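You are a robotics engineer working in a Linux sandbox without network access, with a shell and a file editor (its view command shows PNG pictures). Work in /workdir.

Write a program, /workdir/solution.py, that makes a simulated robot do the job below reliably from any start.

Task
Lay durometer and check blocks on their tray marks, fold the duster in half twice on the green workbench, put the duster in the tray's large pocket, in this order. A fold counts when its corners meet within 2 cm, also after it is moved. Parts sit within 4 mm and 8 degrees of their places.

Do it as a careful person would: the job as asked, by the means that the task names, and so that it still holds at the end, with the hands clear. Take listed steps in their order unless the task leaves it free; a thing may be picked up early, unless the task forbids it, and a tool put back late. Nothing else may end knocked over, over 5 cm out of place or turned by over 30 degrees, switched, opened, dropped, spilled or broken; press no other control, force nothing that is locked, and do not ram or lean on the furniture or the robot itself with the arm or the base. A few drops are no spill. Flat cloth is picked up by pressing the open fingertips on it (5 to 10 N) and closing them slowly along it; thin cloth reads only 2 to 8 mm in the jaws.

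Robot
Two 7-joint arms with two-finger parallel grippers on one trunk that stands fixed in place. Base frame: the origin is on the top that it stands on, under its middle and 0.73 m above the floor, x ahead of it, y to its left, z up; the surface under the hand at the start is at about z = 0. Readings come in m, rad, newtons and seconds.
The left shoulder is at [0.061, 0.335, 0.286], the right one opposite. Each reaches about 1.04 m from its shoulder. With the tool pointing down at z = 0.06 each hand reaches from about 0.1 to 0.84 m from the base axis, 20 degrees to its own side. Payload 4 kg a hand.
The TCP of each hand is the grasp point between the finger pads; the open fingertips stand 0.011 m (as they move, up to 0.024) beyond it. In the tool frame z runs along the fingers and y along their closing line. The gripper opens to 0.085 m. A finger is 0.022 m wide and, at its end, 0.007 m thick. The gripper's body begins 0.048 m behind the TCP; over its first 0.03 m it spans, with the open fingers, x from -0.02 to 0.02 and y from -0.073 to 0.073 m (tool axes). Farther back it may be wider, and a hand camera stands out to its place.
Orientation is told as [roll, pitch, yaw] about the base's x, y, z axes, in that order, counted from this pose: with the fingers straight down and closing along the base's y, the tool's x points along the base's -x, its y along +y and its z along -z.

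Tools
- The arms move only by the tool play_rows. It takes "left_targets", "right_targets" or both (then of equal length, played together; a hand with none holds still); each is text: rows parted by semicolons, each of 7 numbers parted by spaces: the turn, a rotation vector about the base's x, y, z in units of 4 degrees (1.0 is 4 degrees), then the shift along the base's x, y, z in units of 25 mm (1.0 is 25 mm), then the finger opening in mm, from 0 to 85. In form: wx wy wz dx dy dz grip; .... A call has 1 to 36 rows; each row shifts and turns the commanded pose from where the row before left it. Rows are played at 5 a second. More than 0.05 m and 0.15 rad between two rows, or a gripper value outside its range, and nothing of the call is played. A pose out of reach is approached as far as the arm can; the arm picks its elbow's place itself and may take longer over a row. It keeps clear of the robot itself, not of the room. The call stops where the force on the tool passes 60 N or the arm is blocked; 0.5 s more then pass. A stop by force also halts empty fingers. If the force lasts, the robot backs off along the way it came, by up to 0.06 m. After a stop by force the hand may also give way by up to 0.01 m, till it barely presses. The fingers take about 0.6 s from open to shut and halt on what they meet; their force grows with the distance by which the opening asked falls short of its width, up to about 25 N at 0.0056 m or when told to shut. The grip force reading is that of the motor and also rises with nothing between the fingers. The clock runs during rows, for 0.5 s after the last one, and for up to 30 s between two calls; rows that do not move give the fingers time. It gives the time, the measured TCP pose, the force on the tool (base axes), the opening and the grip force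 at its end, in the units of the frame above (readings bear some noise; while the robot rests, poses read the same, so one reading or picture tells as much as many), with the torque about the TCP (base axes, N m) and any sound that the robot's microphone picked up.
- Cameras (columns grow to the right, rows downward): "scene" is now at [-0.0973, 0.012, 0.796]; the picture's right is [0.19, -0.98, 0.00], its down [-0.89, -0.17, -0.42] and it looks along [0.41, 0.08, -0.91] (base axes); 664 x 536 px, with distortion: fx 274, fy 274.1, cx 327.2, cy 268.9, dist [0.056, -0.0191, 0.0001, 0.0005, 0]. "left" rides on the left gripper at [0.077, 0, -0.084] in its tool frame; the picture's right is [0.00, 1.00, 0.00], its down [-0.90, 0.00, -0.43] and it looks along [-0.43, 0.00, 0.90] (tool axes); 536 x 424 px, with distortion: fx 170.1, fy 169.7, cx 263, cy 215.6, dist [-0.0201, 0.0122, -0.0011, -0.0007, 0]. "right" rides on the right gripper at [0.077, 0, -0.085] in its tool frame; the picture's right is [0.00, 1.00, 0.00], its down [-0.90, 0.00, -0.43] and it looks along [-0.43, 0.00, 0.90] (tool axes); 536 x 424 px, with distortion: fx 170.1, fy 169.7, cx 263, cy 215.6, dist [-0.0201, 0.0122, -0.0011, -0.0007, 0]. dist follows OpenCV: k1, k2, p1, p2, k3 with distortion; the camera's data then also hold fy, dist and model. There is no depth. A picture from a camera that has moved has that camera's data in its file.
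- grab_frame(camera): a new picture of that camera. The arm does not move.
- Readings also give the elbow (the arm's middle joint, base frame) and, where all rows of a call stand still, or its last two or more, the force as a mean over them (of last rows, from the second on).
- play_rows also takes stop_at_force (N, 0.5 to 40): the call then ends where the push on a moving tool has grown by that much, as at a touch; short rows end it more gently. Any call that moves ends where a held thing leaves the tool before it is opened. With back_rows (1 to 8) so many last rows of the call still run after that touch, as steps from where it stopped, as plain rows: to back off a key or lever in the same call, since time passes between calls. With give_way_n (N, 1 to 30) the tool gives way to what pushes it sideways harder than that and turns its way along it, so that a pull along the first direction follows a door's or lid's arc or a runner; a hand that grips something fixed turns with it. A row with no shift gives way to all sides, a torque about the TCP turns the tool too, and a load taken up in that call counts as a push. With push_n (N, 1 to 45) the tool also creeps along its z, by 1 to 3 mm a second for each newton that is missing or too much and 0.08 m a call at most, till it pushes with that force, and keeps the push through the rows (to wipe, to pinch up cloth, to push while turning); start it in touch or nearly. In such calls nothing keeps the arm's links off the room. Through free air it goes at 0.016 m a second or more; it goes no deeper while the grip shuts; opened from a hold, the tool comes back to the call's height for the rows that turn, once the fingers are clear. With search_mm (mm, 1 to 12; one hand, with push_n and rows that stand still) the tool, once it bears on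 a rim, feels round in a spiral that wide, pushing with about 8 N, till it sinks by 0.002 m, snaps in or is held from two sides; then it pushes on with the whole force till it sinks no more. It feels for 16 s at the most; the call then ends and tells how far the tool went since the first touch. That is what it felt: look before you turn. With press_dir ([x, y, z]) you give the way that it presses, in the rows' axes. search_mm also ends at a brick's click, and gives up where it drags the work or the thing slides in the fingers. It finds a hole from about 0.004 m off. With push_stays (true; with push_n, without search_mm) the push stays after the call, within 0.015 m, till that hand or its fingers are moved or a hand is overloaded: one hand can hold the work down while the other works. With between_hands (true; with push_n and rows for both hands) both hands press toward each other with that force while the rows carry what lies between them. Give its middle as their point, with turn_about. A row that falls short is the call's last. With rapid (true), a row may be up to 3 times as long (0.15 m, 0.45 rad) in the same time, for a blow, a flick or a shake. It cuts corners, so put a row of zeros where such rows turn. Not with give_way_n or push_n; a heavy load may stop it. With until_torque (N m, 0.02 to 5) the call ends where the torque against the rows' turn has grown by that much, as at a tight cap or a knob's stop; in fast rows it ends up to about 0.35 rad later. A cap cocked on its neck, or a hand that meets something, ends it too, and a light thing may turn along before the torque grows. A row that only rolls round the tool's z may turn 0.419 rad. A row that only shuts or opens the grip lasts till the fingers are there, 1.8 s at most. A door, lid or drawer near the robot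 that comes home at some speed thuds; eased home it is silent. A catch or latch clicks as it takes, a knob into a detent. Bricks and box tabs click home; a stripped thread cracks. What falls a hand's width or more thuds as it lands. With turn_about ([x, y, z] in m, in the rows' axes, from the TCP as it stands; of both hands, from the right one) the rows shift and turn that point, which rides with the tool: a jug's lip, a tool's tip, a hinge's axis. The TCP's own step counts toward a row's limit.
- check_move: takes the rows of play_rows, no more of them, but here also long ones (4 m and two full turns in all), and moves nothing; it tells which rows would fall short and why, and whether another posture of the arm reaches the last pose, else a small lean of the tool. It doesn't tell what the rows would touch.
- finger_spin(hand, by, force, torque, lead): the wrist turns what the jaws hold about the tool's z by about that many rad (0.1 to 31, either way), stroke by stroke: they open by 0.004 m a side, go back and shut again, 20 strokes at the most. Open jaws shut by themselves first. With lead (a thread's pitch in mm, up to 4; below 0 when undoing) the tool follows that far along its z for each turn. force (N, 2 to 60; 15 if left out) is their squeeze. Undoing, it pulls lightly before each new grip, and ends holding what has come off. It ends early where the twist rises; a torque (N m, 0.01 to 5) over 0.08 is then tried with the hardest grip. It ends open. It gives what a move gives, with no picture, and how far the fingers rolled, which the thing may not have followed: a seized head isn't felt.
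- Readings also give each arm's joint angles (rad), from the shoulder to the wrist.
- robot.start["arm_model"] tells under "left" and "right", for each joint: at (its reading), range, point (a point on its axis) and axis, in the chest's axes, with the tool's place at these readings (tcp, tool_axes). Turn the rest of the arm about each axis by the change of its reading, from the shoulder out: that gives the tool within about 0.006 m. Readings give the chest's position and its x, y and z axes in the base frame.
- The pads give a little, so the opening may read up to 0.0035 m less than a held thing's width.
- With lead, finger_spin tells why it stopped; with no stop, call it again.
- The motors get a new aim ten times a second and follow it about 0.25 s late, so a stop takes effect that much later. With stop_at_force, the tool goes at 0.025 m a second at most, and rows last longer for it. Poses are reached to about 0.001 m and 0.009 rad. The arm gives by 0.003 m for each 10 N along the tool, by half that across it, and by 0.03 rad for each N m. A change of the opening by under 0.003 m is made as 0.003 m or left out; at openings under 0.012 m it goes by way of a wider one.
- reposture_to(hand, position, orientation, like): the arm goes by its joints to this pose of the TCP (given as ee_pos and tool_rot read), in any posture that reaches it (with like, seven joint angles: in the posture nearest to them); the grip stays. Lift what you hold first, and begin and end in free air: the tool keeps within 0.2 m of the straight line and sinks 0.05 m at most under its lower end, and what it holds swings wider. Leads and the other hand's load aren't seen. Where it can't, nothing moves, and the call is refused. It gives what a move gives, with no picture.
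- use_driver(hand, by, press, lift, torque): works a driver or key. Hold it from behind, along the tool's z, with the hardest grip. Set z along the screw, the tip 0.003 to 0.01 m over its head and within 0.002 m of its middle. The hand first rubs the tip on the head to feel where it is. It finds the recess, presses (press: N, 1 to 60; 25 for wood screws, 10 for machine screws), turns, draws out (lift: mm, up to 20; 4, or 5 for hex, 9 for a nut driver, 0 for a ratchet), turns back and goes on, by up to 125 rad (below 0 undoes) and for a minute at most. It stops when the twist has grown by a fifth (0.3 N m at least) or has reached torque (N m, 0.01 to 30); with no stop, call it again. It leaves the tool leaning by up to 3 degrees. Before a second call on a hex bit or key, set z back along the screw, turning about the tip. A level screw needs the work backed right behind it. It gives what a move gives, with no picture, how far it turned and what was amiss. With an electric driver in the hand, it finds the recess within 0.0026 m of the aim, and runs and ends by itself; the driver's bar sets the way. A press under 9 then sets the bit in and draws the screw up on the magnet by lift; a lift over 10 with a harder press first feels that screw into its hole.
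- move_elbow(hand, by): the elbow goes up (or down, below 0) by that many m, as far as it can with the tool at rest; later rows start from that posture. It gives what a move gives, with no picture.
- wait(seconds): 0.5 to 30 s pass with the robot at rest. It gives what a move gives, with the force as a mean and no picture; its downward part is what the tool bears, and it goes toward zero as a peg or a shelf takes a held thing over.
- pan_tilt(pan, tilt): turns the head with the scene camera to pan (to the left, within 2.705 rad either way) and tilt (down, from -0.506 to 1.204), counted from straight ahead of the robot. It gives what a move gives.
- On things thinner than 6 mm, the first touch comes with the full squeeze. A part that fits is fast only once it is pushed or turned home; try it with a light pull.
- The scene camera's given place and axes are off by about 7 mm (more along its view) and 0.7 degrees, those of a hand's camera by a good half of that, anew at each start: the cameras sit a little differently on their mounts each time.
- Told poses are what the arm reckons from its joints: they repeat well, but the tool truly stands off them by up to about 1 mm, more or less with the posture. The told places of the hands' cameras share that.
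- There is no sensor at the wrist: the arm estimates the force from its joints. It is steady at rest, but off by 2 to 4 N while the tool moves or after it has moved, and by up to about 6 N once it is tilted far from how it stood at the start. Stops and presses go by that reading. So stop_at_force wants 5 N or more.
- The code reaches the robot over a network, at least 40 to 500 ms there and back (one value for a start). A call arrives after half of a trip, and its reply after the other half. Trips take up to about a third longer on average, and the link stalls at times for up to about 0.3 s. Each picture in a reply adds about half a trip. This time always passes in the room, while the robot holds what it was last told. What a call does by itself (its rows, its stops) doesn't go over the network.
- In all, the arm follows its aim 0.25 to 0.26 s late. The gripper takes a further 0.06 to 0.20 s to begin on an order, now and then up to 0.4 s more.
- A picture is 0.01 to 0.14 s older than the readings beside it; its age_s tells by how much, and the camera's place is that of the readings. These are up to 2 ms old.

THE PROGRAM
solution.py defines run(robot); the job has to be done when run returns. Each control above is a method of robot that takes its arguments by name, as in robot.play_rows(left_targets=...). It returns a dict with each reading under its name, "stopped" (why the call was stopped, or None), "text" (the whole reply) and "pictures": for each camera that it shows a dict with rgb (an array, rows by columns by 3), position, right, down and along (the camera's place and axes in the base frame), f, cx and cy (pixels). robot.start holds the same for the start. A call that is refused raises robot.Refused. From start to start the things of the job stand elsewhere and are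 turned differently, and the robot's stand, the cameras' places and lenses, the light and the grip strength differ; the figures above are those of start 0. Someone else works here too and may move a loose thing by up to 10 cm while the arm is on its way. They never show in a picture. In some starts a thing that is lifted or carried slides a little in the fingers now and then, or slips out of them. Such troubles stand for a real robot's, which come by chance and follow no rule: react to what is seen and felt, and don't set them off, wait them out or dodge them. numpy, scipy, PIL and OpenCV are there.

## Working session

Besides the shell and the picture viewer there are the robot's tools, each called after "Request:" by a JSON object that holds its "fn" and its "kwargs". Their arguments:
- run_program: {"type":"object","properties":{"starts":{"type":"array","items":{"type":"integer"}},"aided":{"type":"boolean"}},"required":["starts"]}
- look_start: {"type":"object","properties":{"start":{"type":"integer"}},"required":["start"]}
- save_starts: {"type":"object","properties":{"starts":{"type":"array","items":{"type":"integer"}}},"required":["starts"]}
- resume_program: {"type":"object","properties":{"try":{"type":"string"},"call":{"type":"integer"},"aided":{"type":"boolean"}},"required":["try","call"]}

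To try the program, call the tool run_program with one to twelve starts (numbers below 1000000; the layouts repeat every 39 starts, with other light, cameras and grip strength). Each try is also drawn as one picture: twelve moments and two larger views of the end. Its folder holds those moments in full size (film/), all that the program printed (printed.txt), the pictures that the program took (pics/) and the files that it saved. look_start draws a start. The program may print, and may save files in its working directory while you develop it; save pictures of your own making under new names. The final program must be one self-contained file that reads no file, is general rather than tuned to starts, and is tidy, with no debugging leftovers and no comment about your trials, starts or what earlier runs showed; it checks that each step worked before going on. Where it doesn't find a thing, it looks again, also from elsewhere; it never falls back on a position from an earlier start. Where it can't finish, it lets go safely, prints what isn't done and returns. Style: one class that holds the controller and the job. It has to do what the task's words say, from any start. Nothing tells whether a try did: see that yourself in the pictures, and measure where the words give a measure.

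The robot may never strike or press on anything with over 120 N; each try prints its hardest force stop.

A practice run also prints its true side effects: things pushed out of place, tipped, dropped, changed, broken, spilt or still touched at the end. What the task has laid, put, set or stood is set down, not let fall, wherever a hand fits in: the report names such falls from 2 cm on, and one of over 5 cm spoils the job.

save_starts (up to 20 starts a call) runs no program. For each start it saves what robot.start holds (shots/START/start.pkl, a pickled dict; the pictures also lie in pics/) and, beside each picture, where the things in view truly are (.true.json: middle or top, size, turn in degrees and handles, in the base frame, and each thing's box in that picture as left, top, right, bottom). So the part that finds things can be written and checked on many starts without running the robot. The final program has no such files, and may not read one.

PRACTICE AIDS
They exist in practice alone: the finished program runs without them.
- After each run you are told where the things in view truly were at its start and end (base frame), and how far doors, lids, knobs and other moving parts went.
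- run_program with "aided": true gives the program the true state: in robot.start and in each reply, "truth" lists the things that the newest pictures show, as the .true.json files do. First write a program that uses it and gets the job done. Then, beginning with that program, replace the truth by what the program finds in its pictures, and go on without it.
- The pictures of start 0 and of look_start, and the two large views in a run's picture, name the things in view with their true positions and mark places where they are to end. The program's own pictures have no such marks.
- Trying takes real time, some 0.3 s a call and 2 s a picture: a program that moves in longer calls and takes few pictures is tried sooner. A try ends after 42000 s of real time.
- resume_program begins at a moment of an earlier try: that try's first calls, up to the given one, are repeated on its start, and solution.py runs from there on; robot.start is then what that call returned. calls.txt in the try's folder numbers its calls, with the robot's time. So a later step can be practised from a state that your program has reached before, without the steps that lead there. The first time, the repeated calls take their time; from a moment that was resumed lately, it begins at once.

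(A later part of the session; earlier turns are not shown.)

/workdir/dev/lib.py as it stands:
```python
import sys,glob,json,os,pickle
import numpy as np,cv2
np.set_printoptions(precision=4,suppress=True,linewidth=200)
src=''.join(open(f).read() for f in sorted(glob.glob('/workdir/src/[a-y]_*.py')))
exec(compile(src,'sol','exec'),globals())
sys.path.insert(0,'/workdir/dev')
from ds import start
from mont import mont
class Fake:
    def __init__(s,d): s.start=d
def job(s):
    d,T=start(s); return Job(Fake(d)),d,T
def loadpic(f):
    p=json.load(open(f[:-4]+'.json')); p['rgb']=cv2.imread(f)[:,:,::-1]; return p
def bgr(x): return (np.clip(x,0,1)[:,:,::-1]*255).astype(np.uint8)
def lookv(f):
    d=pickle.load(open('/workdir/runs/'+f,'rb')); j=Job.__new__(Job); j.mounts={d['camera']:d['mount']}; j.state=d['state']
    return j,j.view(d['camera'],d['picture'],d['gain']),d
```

```bash
cd /workdir; cat src/h_fold.py; cat dev/u2.py dev/trace.py dev/hooks.py dev/mk.sh dev/cl.sh
```

```text
    # --------------------------------------------------------------- folding

    def lopsided(self, hand, inward):
        """By how much the duster is longer on the one side of the hand than on the other, to the left of this direction."""
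        tips = self.fingertips(hand)[:2]
        local = (self.outline(self.look(hand), tips, 0.22, 0.001) - tips) @ frame(heading(inward)).T
        ends = local[(local[:, 0] > 0.015) & (local[:, 0] < 0.06), 1]
        if len(ends) < 40:
            raise Setback("it is not under the hand")
        return np.percentile(ends, 85) + np.percentile(ends, 15)

    def take_middle(self, pinches, thinnest):
        """Pinches both ends of a line, such that the duster is equally long on either side of it."""
        line = unit(pinches["right"].anchor - pinches["left"].anchor)
        inwards, biases = {"left": line, "right": -line}, dict.fromkeys(HANDS, 0.0)
        for _ in range(4):
            self.move({hand: self.jaws(hand, pinch, PLEAT, 0.06) for hand, pinch in pinches.items()}, hold=1)
            for hand, pinch in pinches.items():
                shift = self.lopsided(hand, inwards[hand]) / 2 + biases[hand]
                pinches[hand] = pinch._replace(anchor=pinch.anchor + shift * normal(inwards[hand]))
            heights = self.press(pinches, 0.03)
            for hands in (["right"], ["left"]) if thinnest > 0.002 else [HANDS]:
                self.gather({hand: pinches[hand] for hand in hands}, heights)
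            offsets = {hand: self.lopsided(hand, inwards[hand]) for hand in HANDS}
            if all(thinnest < self.width(hand) < 0.014 and abs(offsets[hand]) < 0.013 for hand in HANDS):
                return
            biases = {hand: np.clip(biases[hand] + offsets[hand] / 6, -0.008, 0.008) for hand in HANDS}
            self.spread(pinches)
        raise Setback("it was not pinched along its middle")

    def fold_once(self, sheet):
        """Lifts the duster along its middle so that it doubles, and lays it down towards the robot."""
        across = normal(towards(sheet.angle))
        spots = {hand: sheet.middle + sense * (sheet.half[1] - 0.016) * across for hand, sense in zip(HANDS, (1, -1))}
        turns = {"left": PI / 2, "right": -PI / 2}
        pinches = {hand: Pinch(spots[hand], LEVEL, self.yaw_for(hand, spots[hand], sheet.angle + turns[hand], 2 * PI), PLEAT) for hand in HANDS}
        self.travel({hand: self.jaws(hand, pinch, PLEAT, 0.06) for hand, pinch in pinches.items()})
        self.take_middle(pinches, 0.0013)
        y, span, crease = self.workplace(), self.span() - 0.002, min(self.far_edge - 0.21, 0.31)
        self.hang(y, span, 0.19, {hand: pinch.yaw - sheet.angle for hand, pinch in pinches.items()})
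        self.convey(*self.over_edge(y, span, 0.135), self.held(self.abreast(crease + 0.05, y, span), RELEASE))
        self.lay_over({hand: np.array([-1.0, 0.0]) for hand in HANDS})
        return self.sheet(np.array([crease + SIDE / 4, y]), 0.2)

    def lay_over(self, forwards):
        """Lets go of the pleats, and tips them over with the trailing finger."""
        tips = {hand: self.fingertips(hand)[:2] for hand in forwards}
        height = min(self.fingertips(hand)[2] for hand in forwards)
        yaws = {hand: self.pose(hand)[3] for hand in forwards}
        self.move({hand: [self.jaws(hand, Pinch(tips[hand] + ahead * forward, LEVEL, yaws[hand], 0.0), 30.0, z)
                          for ahead, z in ((0.0, height), (0.035, height - 0.004), (0.055, height - 0.018), (0.055, 0.07))]
                   for hand, forward in forwards.items()}, step=0.015)

    def fold_again(self, strip):
        """Lifts the strip along its middle so that it doubles, and lays it down towards the tray."""
        along = towards(strip.angle)
        spots = {"left": strip.middle + along * (strip.half[0] - 0.14), "right": strip.middle + along * (strip.half[0] - 0.025)}
        pinches = {hand: Pinch(spots[hand], LEVEL, self.yaw_for(hand, spots[hand], strip.angle + turn, 2 * PI), PLEAT)
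                   for hand, turn in zip(HANDS, (0.0, PI))}
        self.travel({hand: self.jaws(hand, pinch._replace(anchor=pinch.anchor + 0.06 * sense * normal(along)), PLEAT, 0.08)
                     for (hand, pinch), sense in zip(pinches.items(), (1, -1))})
        self.take_middle(pinches, 0.003)
        spots = {hand: self.fingertips(hand)[:2] + 0.001 * along * (hand == "left") for hand in HANDS}

        def station(shift, height):
            return self.held({hand: spot + shift * normal(along) for hand, spot in spots.items()}, height)

        self.convey(station(0.0, 0.05), station(-0.03, 0.12), station(-0.08, 0.17), step=0.03, hold=2)
        self.convey(station(-0.08, 0.15), station(-0.04, 0.12), station(0.09, 0.025), station(0.11, 0.008), step=0.025)
        self.unhand(*HANDS, opening=30.0)
        return self.sheet(strip.middle + 0.035 * normal(along), 0.15)

    def stow(self, packet):
        """Takes the folded duster by its last crease and draws it over the tray's rim into the pocket."""
        across = normal(towards(packet.angle))
        crease = packet.middle + across * packet.half[1]
        pinch = Pinch(crease - 0.012 * across, LEVEL, self.yaw_for("left", crease, packet.angle + PI, 2 * PI), 44.0)
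        self.travel({"left": self.jaws("left", pinch, pinch.opening, 0.08), **self.parking("right")})
        self.move({"left": [self.jaws("left", pinch, opening, height) for opening, height in ((44.0, 0.04), (44.0, 0.005), (0.0, 0.005))]}, step=0.02, hold=2)
        self.check_cloth("left")
        pocket, rim_side = self.in_tray(POCKET), self.tray_side()
        yaw = {"left": self.yaw_for("left", pocket, PI, 2 * PI)}
        self.convey(self.held({"left": pinch.anchor + 0.01 * across}, 0.03), self.held({"left": (pocket[0], rim_side - 0.01)}, 0.07, yaw),
                    self.held({"left": pocket}, 0.06), self.held({"left": pocket + (0.0, 0.07)}, POCKET_FLOOR + 0.012), step=0.025)
        self.unhand("left", opening=30.0)
_unhand = Job.unhand
def unhand(j, *h, **k):
    peek(j, h[0], 'before unhand'); _unhand(j, *h, **k)
Job.unhand = unhand
_over = Job.lay_over
def lay_over(j, *a):
    peek(j, 'left', 'before over'); _over(j, *a)
Job.lay_over = lay_over
def folds(j):
    j.stow(j.fold_again(j.fold_once(j.spread_out())))
    j.look_at('left', j.in_tray(POCKET), 0.15); peek(j, 'left', 'END')
def everything(j):
    k = int(abs(j.robot.start['left_ee_pos'][0]) * 1e4 + abs(j.robot.start['right_ee_pos'][1]) * 1e4)
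    j.survey()
    if not PARTS: j.mounts.update({h: np.array(v) for h, v in MOUNTS[k].items()})
    j.lay_parts() if PARTS else clear_parts(j)
    log('PARTS DONE', variant(k)); limit(j, LIMIT)
    try: return folds(j)
    except Setback as e: log('SETBACK', e); j.put_down()
def run(robot): guarded(Job(robot), everything)
def clear_parts(j):
    "dev only: moves the parts aside by their true places"
    T = [t for t in j.robot.start.get('truth', []) if t['name'] in ('check block', 'dial durometer')]
    T = list({tuple(np.round(t['centre'][:2], 2)): t for t in T}.values())
    T = [t for t in T if t['centre'][1] > j.workplace() - 0.40]
    j.travel(j.parking('left'))
    for k, t in enumerate(T):
        name = 'durometer' if t['name'][0] == 'd' else 'red'; p = np.array(t['centre'][:2]); a = math.radians(t['yaw'])
        yaw = j.yaw_for('right', p, a, PI if name == 'durometer' else PI / 2)
        tilt = j.lean('right', at(p, 0.03)); axes = attitude(yaw, tilt)
        g = at(p, 0.008) - axes[:, 2] * 0.02
        j.travel({'right': way(g + 0.07 * UP, yaw, 60, tilt)})
        j.move({'right': [way(g, tilt=tilt), way(grip=0), way(), way()]})
        out = np.array([0.16 + 0.07 * k, min(j.workplace() - 0.52, -0.62)])
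        j.move({'right': [way(g + 0.06 * UP, tilt=tilt), way(at(out, 0.06), j.easy_yaw('right', out) + j.twist('right')), way(at(out, 0.035)), way(grip=60), way(), way(at(out, .11))]}, step=0.049)
MOUNTS = {6221: {'left': [-0.0021, 0.0028, 0.0048, 0.0019, 0.0025, 0.0017], 'right': [0.0015, -0.0025, 0.0029, -0.0019, -0.002, -0.0008]}, 7113: {'left': [0.0023, -0.0021, 0.0041, 0.0051, 0.0018, -0.0022], 'right': [0.0003, 0.0012, -0.0035, -0.0014, -0.0069, 0.0031]}, 6975: {'left': [-0.0056, 0.005, 0.0049, 0.007, -0.0032, 0.0061], 'right': [0.0035, -0.0009, -0.0006, -0.0003, -0.0031, 0.0044]}, 8983: {'left': [-0.0003, 0.0002, -0.0035, 0.0022, -0.006, 0.0058], 'right': [0.0032, 0.0001, -0.0026, 0.0018, -0.0034, 0.0013]}, 7383: {'left': [0.0, 0.0022, 0.0034, 0.0032, -0.0026, -0.0006], 'right': [0.0006, 0.0018, -0.0013, -0.0005, 0.0008, 0.0006]}, 5458: {'left': [0.0015, 0.0035, -0.0023, -0.0037, 0.0045, -0.0017], 'right': [0.0001, 0.0007, -0.0033, 0.0011, -0.0015, 0.0008]}, 8931: {'left': [-0.0002, 0.0008, 0.0008, -0.0065, 0.001, -0.0007], 'right': [0.0015, 0.0006, 0.0022, 0.0023, -0.0077, 0.0057]}, 9849: {'left': [0.0023, -0.0046, 0.0018, -0.0114, -0.0007, 0.0005], 'right': [0.0011, 0.0007, -0.0042, -0.0006, -0.0016, -0.0]}, 10459: {'left': [-0.0033, -0.0016, 0.0027, 0.0015, 0.0033, 0.0038]}, 7514: {'left': [-0.0014, 0.0022, -0.0046, 0.001, -0.0004, 0.0016], 'right': [0.0007, 0.0001, 0.0075, 0.0007, 0.0042, -0.0008]}, 10234: {'left': [0.0001, -0.0025, -0.006, -0.0064, -0.0056, 0.0064], 'right': [0.0007, 0.0, 0.0012, 0.0022, -0.0005, 0.0018]}, 7441: {'left': [-0.0023, 0.0007, 0.0092, 0.0036, 0.0039, 0.0003], 'right': [-0.0011, 0.002, 0.0037, 0.0036, 0.0007, 0.0013]}}
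import traceback, functools
def near_truth(j, name, point):
    T = [t for t in j.state.get('truth', []) if t['name'] == ('dial durometer' if name == 'durometer' else 'check block')]
    return min(T, key=lambda t: distance(t['centre'], point)) if T else None
_look = Job.look
def look(j, camera):
    r = j.robot.grab_frame(camera=camera); j.state['truth'] = r.get('truth', []); _N[0] += 1
    v = j.view(camera, r['pictures'][camera], j.gains[camera])
    pickle.dump(dict(picture=r['pictures'][camera], camera=camera, gain=j.gains[camera], mount=j.mounts[camera].copy(), truth=r.get('truth', []), state={k: v for k, v in j.state.items() if k not in ('pictures', 'arm_model')}), open('look_%03d.pkl' % _N[0], 'wb'))
    return v
Job.look = look
def fmt(x):
    if isinstance(x, Place): return 'P(%.1f %.1f a%.1f z%.0f)' % (1000 * x.point[0], 1000 * x.point[1], math.degrees(x.angle), 1000 * x.base)
    if isinstance(x, Corner): return 'C(%.0f %.0f in%.0f a%.0f b%.0f)' % (*(1000 * x.tip), math.degrees(heading(x.inward)), math.degrees(x.angle), 1000 * x.blunt)
    if isinstance(x, Pinch): return 'Pi(%.0f %.0f y%.2f w%.0f)' % (*(1000 * x.anchor), x.yaw, x.opening)
    if isinstance(x, Sheet): return 'S(%s %s a%.0f b%s E%.2f)' % (mm(x.middle), mm(2 * x.half), math.degrees(x.angle), mm([c.blunt for c in x.corners]), share(x.edge))
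    if isinstance(x, dict): return '{' + ' '.join(k[0] + ':' + fmt(v) for k, v in x.items()) + '}'
    if isinstance(x, np.ndarray) and x.size > 8: return 'E%.2f' % share(x)
    if isinstance(x, Hold): return 'H(%s %s %.2f %.1f)' % (x.hand[0], x.name[0], x.pitch, x.turn)
    if isinstance(x, View): return 'view%d' % _N[0]
    if isinstance(x, np.ndarray): return str(x.round(3).tolist())
    if isinstance(x, (float, np.floating)): return '%.4f' % x
    if isinstance(x, (tuple, list)): return '[' + ' '.join(fmt(y) for y in x) + ']'
    return str(x)
def trace(name, after=None):
    f = getattr(Job, name)
    @functools.wraps(f)
    def g(j, *a, **k):
        try: r = f(j, *a, **k)
        except Setback as e: log('%.0f' % j.state['t'], name, fmt(a), 'SETBACK', e); raise
        log('%.0f' % j.state['t'], name, fmt(a), '->', fmt(r), after(j, a, r) if after else '')
        return r
    setattr(Job, name, g)
def cmp_truth(j, a, r):
    t = r and near_truth(j, a[1], r.point)
    return 'err %s yaw %.1f z %s tilt %s' % ((1000 * (r.point - t['centre'][:2])).round(1), math.degrees(wrap(r.angle - math.radians(t['yaw']))), t['centre'][2], t['tilt']) if t else ''
def held(j, a, r):
    t = near_truth(j, a[1], j.position('left')); p = j.pose('left')
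    return 'held rel %s z %.4f yaw %.1f tilt %s' % ((1000 * frame(p[3]) @ (t['centre'][:2] - p[:2])).round(1), t['centre'][2] - p[2], t['yaw'] - math.degrees(wrap(p[3])), t['tilt']) if t else ''
trace('part', cmp_truth); trace('mark', held); trace('calibrate', lambda j, a, r: str(j.mounts[a[0]].round(4)))
trace('pick', lambda j, a, r: 'w %s' % j.width(r[0].hand)); trace('lower', lambda j, a, r: 'touch' if j.state['stopped'] else ''); trace('seated'); trace('lay');

def cloth(j, a=None, r=None):
    d = truth(j, 'duster')
    return 'view%d ' % _N[0] + (' '.join(mm(c) for c in d[0]['own_corners']) + ' open %s top %s' % (d[0]['lies_open'], d[0]['top_z']) if d else '')
def hands(j, a=None, r=None): return ' '.join('%s%s w%.1f F%s' % (h[0], mm(j.position(h)), 1000 * j.width(h), np.round(j.state[h + '_contact_force']).astype(int).tolist()) for h in HANDS)
trace('gather', hands); trace('spread', hands); trace('tauten', hands)
trace('whole_outline', cloth)
_raise = Job.raise_elbow
def raise_elbow(j, h):
    q = list(j.state[h + '_joint angles']); t = j.state['t']; _raise(j, h)
    if t != j.state['t']: log('reposture', h, q, j.state[h + '_joint angles'], j.state['t'] - t)
Job.raise_elbow = raise_elbow
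def guarded(j, f):
    try: f(j)
    except Exception: log(traceback.format_exc()); print(traceback.format_exc()[-200:])
    log('done', j.state['t'], time.time() - _T0)

def gapstr(j):
    d = truth(j, 'duster')
    if not d: return ''
    C = np.array(d[0]['own_corners']); D = [(np.linalg.norm(C[a] - C[b]), a, b) for a in range(4) for b in range(a)]
    return ' gaps ' + ' '.join('%d%d%s' % (a, b, mm(C[a] - C[b])) for n, a, b in D if n < 0.08) + ' max %d' % (1000 * max([n for n, a, b in D if n < 0.08] or [0]))
trace('sheet', lambda j, a, r: cloth(j) + gapstr(j)); trace('examine', cloth); trace('lopsided', lambda j, a, r: cloth(j))
for n in ('trail', 'drape', 'best_side', 'wipe', 'spread_out', 'fold_once', 'fold_again', 'stow', 'put_down'): trace(n)
def peek(j, camera, tag):
    j.look(camera); log('%.0f' % j.state['t'], 'peek', tag, cloth(j), gapstr(j), hands(j))
class Enough(Exception): pass
def limit(j, seconds):
    end = j.state['t'] + seconds; play = j.play
    def limited(rows, **k):
        if j.state['t'] > end: raise Enough()
        return play(rows, **k)
    j.play = limited


# ---- dev hooks
import pickle, time
_LOG = open('log.txt', 'w'); _T0 = time.time(); _N = [0]
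def log(*a): print(*a, file=_LOG, flush=True)
def mm(a): return '(' + ' '.join('%d' % round(1000 * v) for v in a) + ')'
def truth(j, name): return [t for t in j.state.get('truth', []) if t['name'] == name]
def snap(j, cam, tag='', quiet=False):
    r = j.robot.grab_frame(camera=cam); j.state.update(r)
    pickle.dump(dict(j.state), open('snap_%03d_%s_%s.pkl' % (_N[0], cam, tag), 'wb')); _N[0] += 1
    d = truth(j, 'duster')
    if d:
        if not quiet: log('snap', _N[0] - 1, tag, ' '.join(mm(c) for c in d[0]['own_corners']), d[0]['lies_open'])
        return np.array(d[0]['own_corners'])
def show(j, tag, h): log(tag, 't', j.state['t'], h, mm(j.position(h)), 'F', j.state[h + '_contact_force'], 'w', j.width(h), j.state[h + '_grasp_force'])
_move = Job.move
def move(j, paths, **kw):
    ok = _move(j, paths, **kw)
    if not ok and 'stop_at_force' not in kw:
        log('  SHORT t', j.state['t'], j.state['stopped'], [l for l in j.state['text'].split('\n') if 'short' in l or 'reach' in l][:2])
        for h in paths: log('   ', h, 'miss', (j.pose(h) - j.aim[h]).round(3), 'aim', j.aim[h].round(3), j.state[h + '_joint angles'])
    return ok
Job.move = move
#!/bin/bash
# mk.sh exp "extra line"
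cd /workdir; (cat src/[a-y]_*.py dev/hooks.py dev/trace.py dev/$1.py; echo "$2") > solution.py; python3 -m py_compile solution.py; rm -rf __pycache__
#!/bin/bash
# cl.sh run start... : cloth part of the log, compact
r=$1; shift
for s in "$@"; do echo "== $s"; sed -n '/PARTS DONE/,$p' /workdir/runs/${r}_start$s/log.txt | grep -v '^  File\|^    [a-z~^]\|^Traceback\|^     \|peek before\|^$\|reposture\|Enough\|whole_outline\|put_down' | sed -E -e 's/ -> None//; s/\[\{[^]]*Pi\([^]]*\]//; s/\[S\([^]]*\]//; s/ F\[[^]]*\]//g; s/(examine|sheet|trail|drape) \[.*\] -> /\1 /; s/ open [0-9.]*//; s/l\(4[12][0-9] 4[34][0-9] 2[12][0-9]\) w[0-9.]*//; s/lopsided \[([lr])[^>]*> /lop \1 /; s/^([0-9]+ lop [^v]*view[0-9]+).*/\1/; s/^([0-9]+ (spread_out|fold_once|fold_again)) +->.*/\1/' | grep -v "${X:-zzz}" | cut -c1-${W:-200}; done
```

```bash
cd /workdir; cat dev/mock.py; cat src/d_vision.py
```

```text
from lib import *
def poly(P):
    P=np.array(P,float); return np.vstack([np.linspace(a,b,max(2,int(distance(a,b)/0.0015)),endpoint=False) for a,b in zip(P,np.roll(P,-1,0))])
class Mock(Job):
    def setup(j,xc,yc):
        j.P={h:Job(j.robot).pose(h) for h in HANDS}; j.far_edge=xc+.34; j.bench=rectangle(np.array([xc,yc]),np.array([.34,.55]),0); j.tray=Place(np.array([xc+.14,yc+.262]),PI/2,0)
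        j.shape=poly(rectangle(np.array([xc+.12,yc-.1]),.09,.3)); j.rep={}; j.stage=''; j.state['stopped']=None; j.w=.0019; j.rows=0; j.taut=.26
    def pose(j,h): return j.P[h].copy()
    def position(j,h): return j.P[h][:3].copy()
    def width(j,h): return max(j.w,j.grip[h]/1000)
    def raise_elbow(j,h): pass
    def look(j,c): return None
    def outline(j,*a): return j.shape
    def play(j,rows,**o):
        n=len(next(iter(rows.values()))); j.rows+=n+3
        for h,R in rows.items():
            R=np.array(R); assert np.linalg.norm(R[:,3:6],axis=1).max()<=2 and np.linalg.norm(R[:,:3],axis=1).max()*4<=8.59,(j.stage,R)
            j.P[h]=j.aim[h].copy(); p=j.P[h]; r=j.rep.setdefault(j.stage,{}).setdefault(h[0],[0,0,0,9])
            r[:]=max(r[0],np.linalg.norm(p[4:])),max(r[1],j.strain(h,p[:3],p[4:])),max(r[2],abs(j.twist(h))),r[3]
        return True
    def held(j,points,height,yaws=None):
        g=Job.held(j,points,height,yaws)
        for h,(p,y,_,t) in g.items():
            r=j.rep.setdefault(j.stage,{}).setdefault(h[0],[0,0,0,9])
            r[:]=max(r[0],np.linalg.norm(t)),max(r[1],j.strain(h,p,t)),max(r[2],abs((j.P[h][3] if y is None else y)-j.easy_yaw(h,p))),r[3]
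        return g
    def tauten(j,most): return Job.tauten(j,min(most,j.taut))
def script(j):
    j.stage='trail'; e=j.locate(); j.trail(e,.3); p=j.position('right')[:2]
    j.shape=poly([p,p+(.1,.17),p+(0,.28),p+(-.1,.17)]); j.taut=.33
    ld=j.lay_down
    def lay(y,span,length):
        near=min(j.far_edge-length-.06,.27); j.shape=nxt(near,y); return ld(y,span,length)
    j.lay_down=lay
    nxt=lambda near,y: poly([(near-.02,y+.22),(near+.24,y+.0),(near-.02,y-.22)])
    j.stage='drape'; e=j.drape(); side=j.best_side(e); print('   side',side and {k:v.round(3) for k,v in side.ends.items()},side and side.whole)
    nxt=lambda near,y: poly(rectangle(np.array([near+.27-.15,y]),np.array([.15,.165]),.02))
    j.stage='turn'; e=j.turn_over(e,side); side=j.best_side(e); assert side.whole
    j.stage='wipe'; b=box_around(e); T=rectangle(b.middle,b.half,b.angle)
    for t in T[1:3]: j.wipe('left' if t[1]>b.middle[1] else 'right',t,unit(b.middle-t))
    j.stage='f1'; oe=j.over_edge
    def over(*a): j.shape=poly(rectangle(np.array([.47-.165,j.workplace()]),.165,.02)); return oe(*a)
    j.over_edge=over; lower=j.fold_once(side); assert lower
    j.stage='back'; j.grip={h:0 for h in HANDS}; j.lay_back(j.workplace(),.3)
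    m=(lower.ends['left']+lower.ends['right'])/2+.0825*lower.inward; j.shape=poly(rectangle(m,np.array([.0825,.165]),.02)); j.w=.004
    j.stage='f2'; m=j.fold_again(box_around(j.sheet(m,.2))); j.shape=poly(rectangle(m,.08,.02))
    j.stage='stow'; j.stow(box_around(j.sheet(m,.2))); j.put_down(); j.grip['left']=0; j.put_down(); j.grip={h:0 for h in HANDS}; j.put_down()
if __name__=='__main__':
  for xc,yc in [(.17,.133),(.27,.133),(.27,-.117),(.17,-.117),(.22,-.167)]:
    d,T=start(0); j=Mock(Fake(d)); j.setup(xc,yc); script(j)
    print(xc,yc,'t',j.rows/5)
    print('   ',' | '.join(k+' '+' '.join('%s:%.2f%s/%.1f'%(h,r[0],'!%.3f'%r[1] if r[1]>.002 else '',r[2]) for h,r in v.items()) for k,v in j.rep.items()))

    # --------------------------------------------------------------- cameras

    def view(self, camera, picture, gain=1.0):
        """A picture with its camera's pose, corrected by what is known of the mount."""
        axes = Rotation.from_matrix([picture["right"], picture["down"], picture["along"]])
        mount = self.mounts[camera]
        lens = [picture["f"], picture.get("fy", picture["f"]), picture["cx"], picture["cy"], *picture.get("dist", [0] * 5)]
        return View((picture["rgb"] * (gain / 255)).astype(np.float32), picture["position"] + axes.inv().apply(mount[:3]),
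                    (Rotation.from_rotvec(mount[3:]) * axes).as_matrix(), lens)

    def look(self, camera):
        return self.view(camera, self.robot.grab_frame(camera=camera)["pictures"][camera], self.gains[camera])

    def balance(self, camera, picture):
        """The gains that give the bench its standard colour in this camera."""
        plan = plan_view(self.view(camera, picture), (0.3, 0.0), (0.2, 0.4), 0.0, 0.005)
        red, green, blue = np.moveaxis(plan.rgb, -1, 0)
        return BENCH_RGB / np.median(plan.rgb[(green > 0.93 * red) & (green > 1.12 * blue) & (green > 0.2)], axis=0)

    def viewpoint(self, hand, point, z, yaw=None, ahead=CAMERA_OFFSET):
        """A waypoint at height z from which the point lies so far beside the tool's axis, on the camera's side."""
        now, axis, options = self.pose(hand)[3], -normal(towards(self.azimuth(hand, point))), []
        for turn in self.easy_yaw(hand, point) + np.linspace(-2.2, 2.2, 15) if yaw is None else [yaw]:
            for lean in sorted(np.arange(-0.7, 0.71, 0.1), key=abs):
                axes = attitude(turn, lean * axis)
                beside = at(point, 0.0) - ahead * axes[:, 0]
                position = beside + axes[:, 2] * (z - beside[2]) / axes[2, 2]
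                strain = self.strain(hand, position, lean * axis)
                options.append((100 * strain + abs(lean) + 0.1 * abs(turn - now), way(position, turn, None, lean * axis)))
                if strain == 0:
                    break
        return min(options, key=lambda option: option[0])[1]

    def look_at(self, hand, point, z, yaw=None, ahead=CAMERA_OFFSET):
        """Takes a picture of the point with one hand, while the other makes room."""
        other = HANDS[hand == "left"]
        self.travel({hand: self.viewpoint(hand, point, z, yaw, ahead), **self.parking(other)})
        return self.look(hand)

    def calibrate(self, hand, point, z):
        """Finds how the hand's camera sits on its mount, from labels at height z seen from several sides."""
        easy, sightings = self.easy_yaw(hand, point), []
        stations = [(-1.9, 0.02, 0.10), (-0.9, 0.11, 0.08), (0.0, 0.02, 0.14), (0.9, 0.077, 0.08), (1.9, 0.05, 0.10)]
        for turn, ahead, height in stations[::1 if self.pose(hand)[3] < easy else -1]:
            view = self.look_at(hand, point, height, easy + turn, ahead)
            for colour in BLOCKS:
                label = self.label(view, colour, point, z, 0.055)
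                if label is not None:
                    sightings.append((colour, view, view.axes @ (at(label, z) - view.place)))

        def misses(mount):
            hits = {}
            for colour, view, ray in sightings:
                place = view.place + view.axes.T @ mount[:3]
                ray = view.axes.T @ Rotation.from_rotvec(mount[3:]).inv().apply(ray)
                hits.setdefault(colour, []).append(place[:2] + ray[:2] * (z - place[2]) / ray[2])
            return np.concatenate([(hit - np.mean(hit, axis=0)).ravel() for hit in hits.values()])

        if len(sightings) >= 4:
            doubt = np.array([0.003] * 3 + [0.005] * 3)
            fit = least_squares(lambda x: np.append(misses(x * doubt) / 0.0003, x), np.zeros(6), loss="soft_l1", f_scale=2)
            if np.median(np.abs(misses(fit.x * doubt))) < 0.0005:
                self.mounts[hand] += fit.x * doubt
                self.calibrated.add(hand)

    # ------------------------------------------------ finding parts and marks

    def lettered(self, view, colour, near, z, reach):
        """The nearest patch of a colour that bears white lettering: its map, its outline and its ink."""
        plan = plan_view(view, near, reach + 0.03, z, 0.001)
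        found = patches(plan, closed(plan, opened(plan, coloured(plan, colour), 0.001), 0.005), 0.0003, 0.003)
        for patch in sorted(found, key=lambda patch: distance(plan.grid[patch].mean(0), near)):
            middle = plan.grid[patch].mean(0)
            fine = plan_view(view, middle, 0.04, z, 0.0004)
            body = coloured(fine, colour) & (outside(fine.grid, plan.grid[patch]) < 0.003)
            body = opened(fine, body, 0.0005)
            if distance(middle, near) > reach or body.sum() < 1000:
                continue
            depth = -outside(fine.grid, fine.grid[rim(fine, body)])
            ground = np.median(fine.rgb[body], axis=0)
            pale = fine.rgb[..., ground.argmin()] / (fine.rgb[..., ground.argmax()] + 0.03)
            pale = (pale - np.median(pale[body])) * (depth > 0.0015)
            peak = np.percentile(pale[depth > 0.0015], 96)
            if peak > 0.18:
                return fine, rim(fine, depth > 0) & grown(fine, body, 0.001), np.clip(pale - 0.5 * peak, 0, peak / 2)
        return None

    def lettering(self, plan, ink):
        """The middle of a line of lettering and the line's direction."""
        points, weights = plan.grid[ink > 0], ink[ink > 0]
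        inside = np.ones(len(points), bool)
        for _ in range(3):
            middle, axis = np.average(points[inside], axis=0, weights=weights[inside]), main_axis(points[inside], weights[inside])
            inside = (np.abs((points - middle) @ frame(heading(axis)).T) < (0.016, 0.007)).all(1)
        return middle, heading(axis)

    def label(self, view, colour, near, z, reach):
        found = self.lettered(view, colour, near, z, reach)
        return self.lettering(found[0], found[2])[0] if found else None

    def square(self, view, colour, near, base, height, reach):
        """The place of a check block, or with no height of its mark, from its outline and lettering."""
        top = base + height
        found = self.lettered(view, colour, near, top, reach)
        if found is None:
            return None
        plan, outline, ink = found
        edge = plan.grid[outline]

        def misses(x):
            corners = rectangle(x[:2], BLOCK.width / 2, x[2])
            return np.append(outside(edge, np.vstack([corners, along_ray(view, corners, base, top)])) - x[3], 3 * x[3])

        middle, angle = self.lettering(plan, ink)
        fit = least_squares(misses, [*middle, angle, 0.0], x_scale=[1, 1, 50, 1], loss="cauchy", f_scale=0.0004)
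        point, angle = fit.x[:2], fit.x[2]
        if np.median(np.abs(fit.fun)) > 0.001 or distance(point, middle) > 0.005:
            return None
        # In a label such as "40 A" the space lies just past the middle.
        along, across = np.moveaxis((plan.grid - point) @ frame(angle).T, -1, 0)
        before, after = (ink[(np.abs(along - place) < 0.0015) & (np.abs(across) < 0.007)].sum() for place in (-0.0023, 0.0023))
        return Place(point, angle if before > after else wrap(angle + PI), base)

    def disc(self, view, centre, z):
        """The middle of a pale disc of the dial's size about here, if there is one."""
        spokes = np.array([towards(angle) for angle in np.linspace(0, 2 * PI, 90, endpoint=False)])
        radii = DIAL_RADIUS + np.arange(-0.003, 0.003, 0.0001)
        for _ in range(2):
            points = centre + spokes[:, None] * radii[:, None]
            pixels = project(view, np.dstack([points, np.full(points.shape[:2], z)])).astype(np.float32)
            pale = cv2.remap(view.rgb, pixels, None, cv2.INTER_CUBIC).min(-1)
            edge = points[np.arange(len(spokes)), 5 + (pale[:, :-10] - pale[:, 10:]).argmax(1)]
            fit = least_squares(lambda x: distance(edge, x) - x[2], [*centre, DIAL_RADIUS], loss="cauchy", f_scale=0.0002)
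            centre = fit.x[:2]
        return centre if np.mean(np.abs(fit.fun) < 0.0005) > 0.55 else None

    def durometer(self, view, near, base, reach):
        """The durometer's place, from its dial and its neck."""
        top = base + SHAPES["durometer"].height
        plan = plan_view(view, near, reach + 0.08, top, 0.001)
        radii = np.hypot(*np.mgrid[-28:29, -28:29]) * plan.step
        face, ring = (radii < DIAL_RADIUS - 0.001) * 1.0, (np.abs(radii - DIAL_RADIUS - 0.003) < 0.002) * 1.0
        dial_like = cv2.filter2D(plan.rgb.min(-1), -1, face / face.sum() - ring / ring.sum())
        dial_like[distance(plan.grid, near) > reach + DIAL_OFFSET] = 0
        for _ in range(6):
            guess = plan.grid.reshape(-1, 2)[dial_like.argmax()]
            dial = self.disc(view, guess, top)
            axis = None if dial is None else self.neck(view, dial, base)
            if axis is not None:
                return Place(dial + DIAL_OFFSET * axis, heading(axis), base)
            dial_like[distance(plan.grid, guess) < 0.015] = 0
        return None

    def neck(self, view, dial, base):
        """The direction in which a teal neck leaves the dial. Its side shows too, so it is mapped at half its height."""
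        plan = plan_view(view, dial, 0.07, base + 0.013, 0.001)
        ring = (np.abs(distance(plan.grid, dial) - 0.048) < 0.016) & plan.seen
        red, green, blue = plan.rgb[ring].T
        teal = np.clip((2 * green + blue - 3 * red) / (green + 0.1), -0.2, 0.4) - 0.4 * coloured(plan, "blue")[ring]
        axes, contrasts = np.array([towards(angle) for angle in np.arange(0, 2 * PI, 0.04)]), []
        for axis in axes:
            along, across = ((plan.grid[ring] - dial) @ np.array([axis, normal(axis)]).T).T
            bands = [teal[(np.abs(along - 0.046) < 0.011) & (np.abs(across - place) < half)]
                     for place, half in ((0.0, 0.013), (-0.021, 0.005), (0.021, 0.005))]
            means = [band.sum() / max(len(band), 1) for band in bands]
            contrasts.append(means[0] - max(means[1:]) if means[0] > 0.03 else 0.0)
        best = np.argmax(contrasts)
        weights = np.clip(np.array(contrasts) - 0.6 * contrasts[best], 0, None) * (axes @ axes[best] > 0.9)
        return unit(weights @ axes) if contrasts[best] > 0.07 else None

    def keyhole(self, view, near, reach):
        """The place of the durometer's mark, from the disc and neck of its pale outline."""
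        plan = plan_view(view, near, reach + 0.06, RECESS_FLOOR, 0.0007)
        for patch in patches(plan, coloured(plan, "white"), 0.0018, 0.004):
            depth = cv2.distanceTransform(patch.astype(np.uint8), cv2.DIST_L2, 5) * plan.step
            if abs(depth.max() - DIAL_RADIUS) > 0.003 or share_around(plan, patch, coloured(plan, "dark")) < 0.6:
                continue
            disc = self.disc(view, plan.grid.reshape(-1, 2)[depth.argmax()], RECESS_FLOOR)
            neck = [] if disc is None else plan.grid[patch & (np.abs(distance(plan.grid, disc) - 0.036) < 0.008)]
            if len(neck) > 300:
                axis = unit(neck.mean(0) - disc)
                return Place(disc + DIAL_OFFSET * axis, heading(axis), RECESS_FLOOR)
        return None

    def part(self, view, name, near, base=0.0, reach=0.12):
        if name == "durometer":
            return self.durometer(view, near, base, reach)
        return self.square(view, name, near, base, BLOCK.height, reach)

    def mark(self, view, name, near, reach=0.12):
        if name == "durometer":
            return self.keyhole(view, near, reach)
        return self.square(view, name, near, RECESS_FLOOR, 0.0, reach)

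    # ------------------------------------------------------------- overview

    def overview(self, view, z=0.01):
        return plan_view(view, (0.3, 0.0), (0.5, 0.85), z, 0.003)

    def bench_top(self, plan):
        red, green, blue = np.moveaxis(cv2.blur(plan.rgb, (3, 3)), -1, 0)
        return grown(plan, (green - red > 0.036) & (green - blue > 0.1) & (green > 0.42), -0.009)

    def find_bench(self, view):
        plan = self.overview(view, 0.0)
        points = plan.grid[np.any(patches(plan, self.bench_top(plan), 0.015), axis=0)]
        self.bench = rectangle((points.min(0) + points.max(0)) / 2, np.ptp(points, axis=0) / 2 + 0.012, 0.0)

    def find_far_edge(self, views):
        """How far ahead the bench ends, which the hands' cameras see better than the head's."""
        ends = []
        for view in views:
            plan = plan_view(view, (self.bench[:, 0].max(), self.bench[:, 1].mean()), (0.1, 0.45), 0.0, 0.003)
            for patch in patches(plan, self.bench_top(plan), 0.002):
                ends += list(np.where(patch, plan.grid[..., 0], 0).max(0)[patch.any(0)])
        self.far_edge = np.median(ends) if ends else self.bench[:, 0].max() - 0.02

    def find_heap(self, view):
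        """The outline of the duster, wherever it lies on the bench outside the tray."""
        plan = self.overview(view)
        cloth = coloured(plan, "orange") & (outside(plan.grid, self.bench) < 0.02)
        if self.tray:
            cloth &= outside(plan.grid, self.tray_outline()) > 0.015
        found = patches(plan, opened(plan, cloth, 0.003), 0.005)
        if found:
            self.heap = cv2.convexHull(plan.grid[found[0]].astype(np.float32))[:, 0].astype(float)
        return bool(found)

    def find_tray(self, view):
        """Finds the tray by its three coloured marks, which lie in a row on the dark foam."""
        plan = self.overview(view, RECESS_FLOOR)
        on_bench = outside(plan.grid, self.bench) < 0.02
        spots = [[plan.grid[patch].mean(0) for patch in patches(plan, coloured(plan, colour) & on_bench, 0.00008, 0.002)]
                 for colour in BLOCKS]
        span = distance(MARKS["yellow"], MARKS["blue"])
        rows = [(abs(distance(first, last) - span) + distance((first + last) / 2, middle), middle, last - first)
                for first in spots[0] for middle in spots[1] for last in spots[2]]
        if not rows or min(row[0] for row in rows) > 0.016:
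            return False
        _, middle, axis = min(rows, key=lambda row: row[0])
        self.note_mark("red", Place(middle, heading(axis), RECESS_FLOOR))
        return True

    def note_mark(self, name, mark):
        self.tray = Place(mark.point - MARKS[name] @ frame(mark.angle), mark.angle, 0.0)

    def in_tray(self, point):
        return self.tray.point + point @ frame(self.tray.angle)

    def tray_outline(self):
        return rectangle(self.tray.point, TRAY_HALF, self.tray.angle)

    def candidates(self, view, name):
        """Where the part may lie, the likeliest place first."""
        plan = self.overview(view)
        mask = coloured(plan, name) if name in BLOCKS else coloured(plan, "teal") & ~grown(plan, coloured(plan, "blue"), 0.009)
        mask &= outside(plan.grid, self.bench) < 0.01
        green, found = coloured(plan, "green"), []
        for patch in patches(plan, mask, 0.0001, 0.004):
            point, area = plan.grid[patch].mean(0), patch.sum() * plan.step ** 2
            if distance(point, self.in_tray(MARKS[name])) > 0.025:
                found.append((min(area / 0.0007, 1.0) * (0.15 + share_around(plan, patch, green, 0.006, 0.015)), point))
        return [point for score, point in sorted(found, key=lambda entry: -entry[0]) if score > 0.08]
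```

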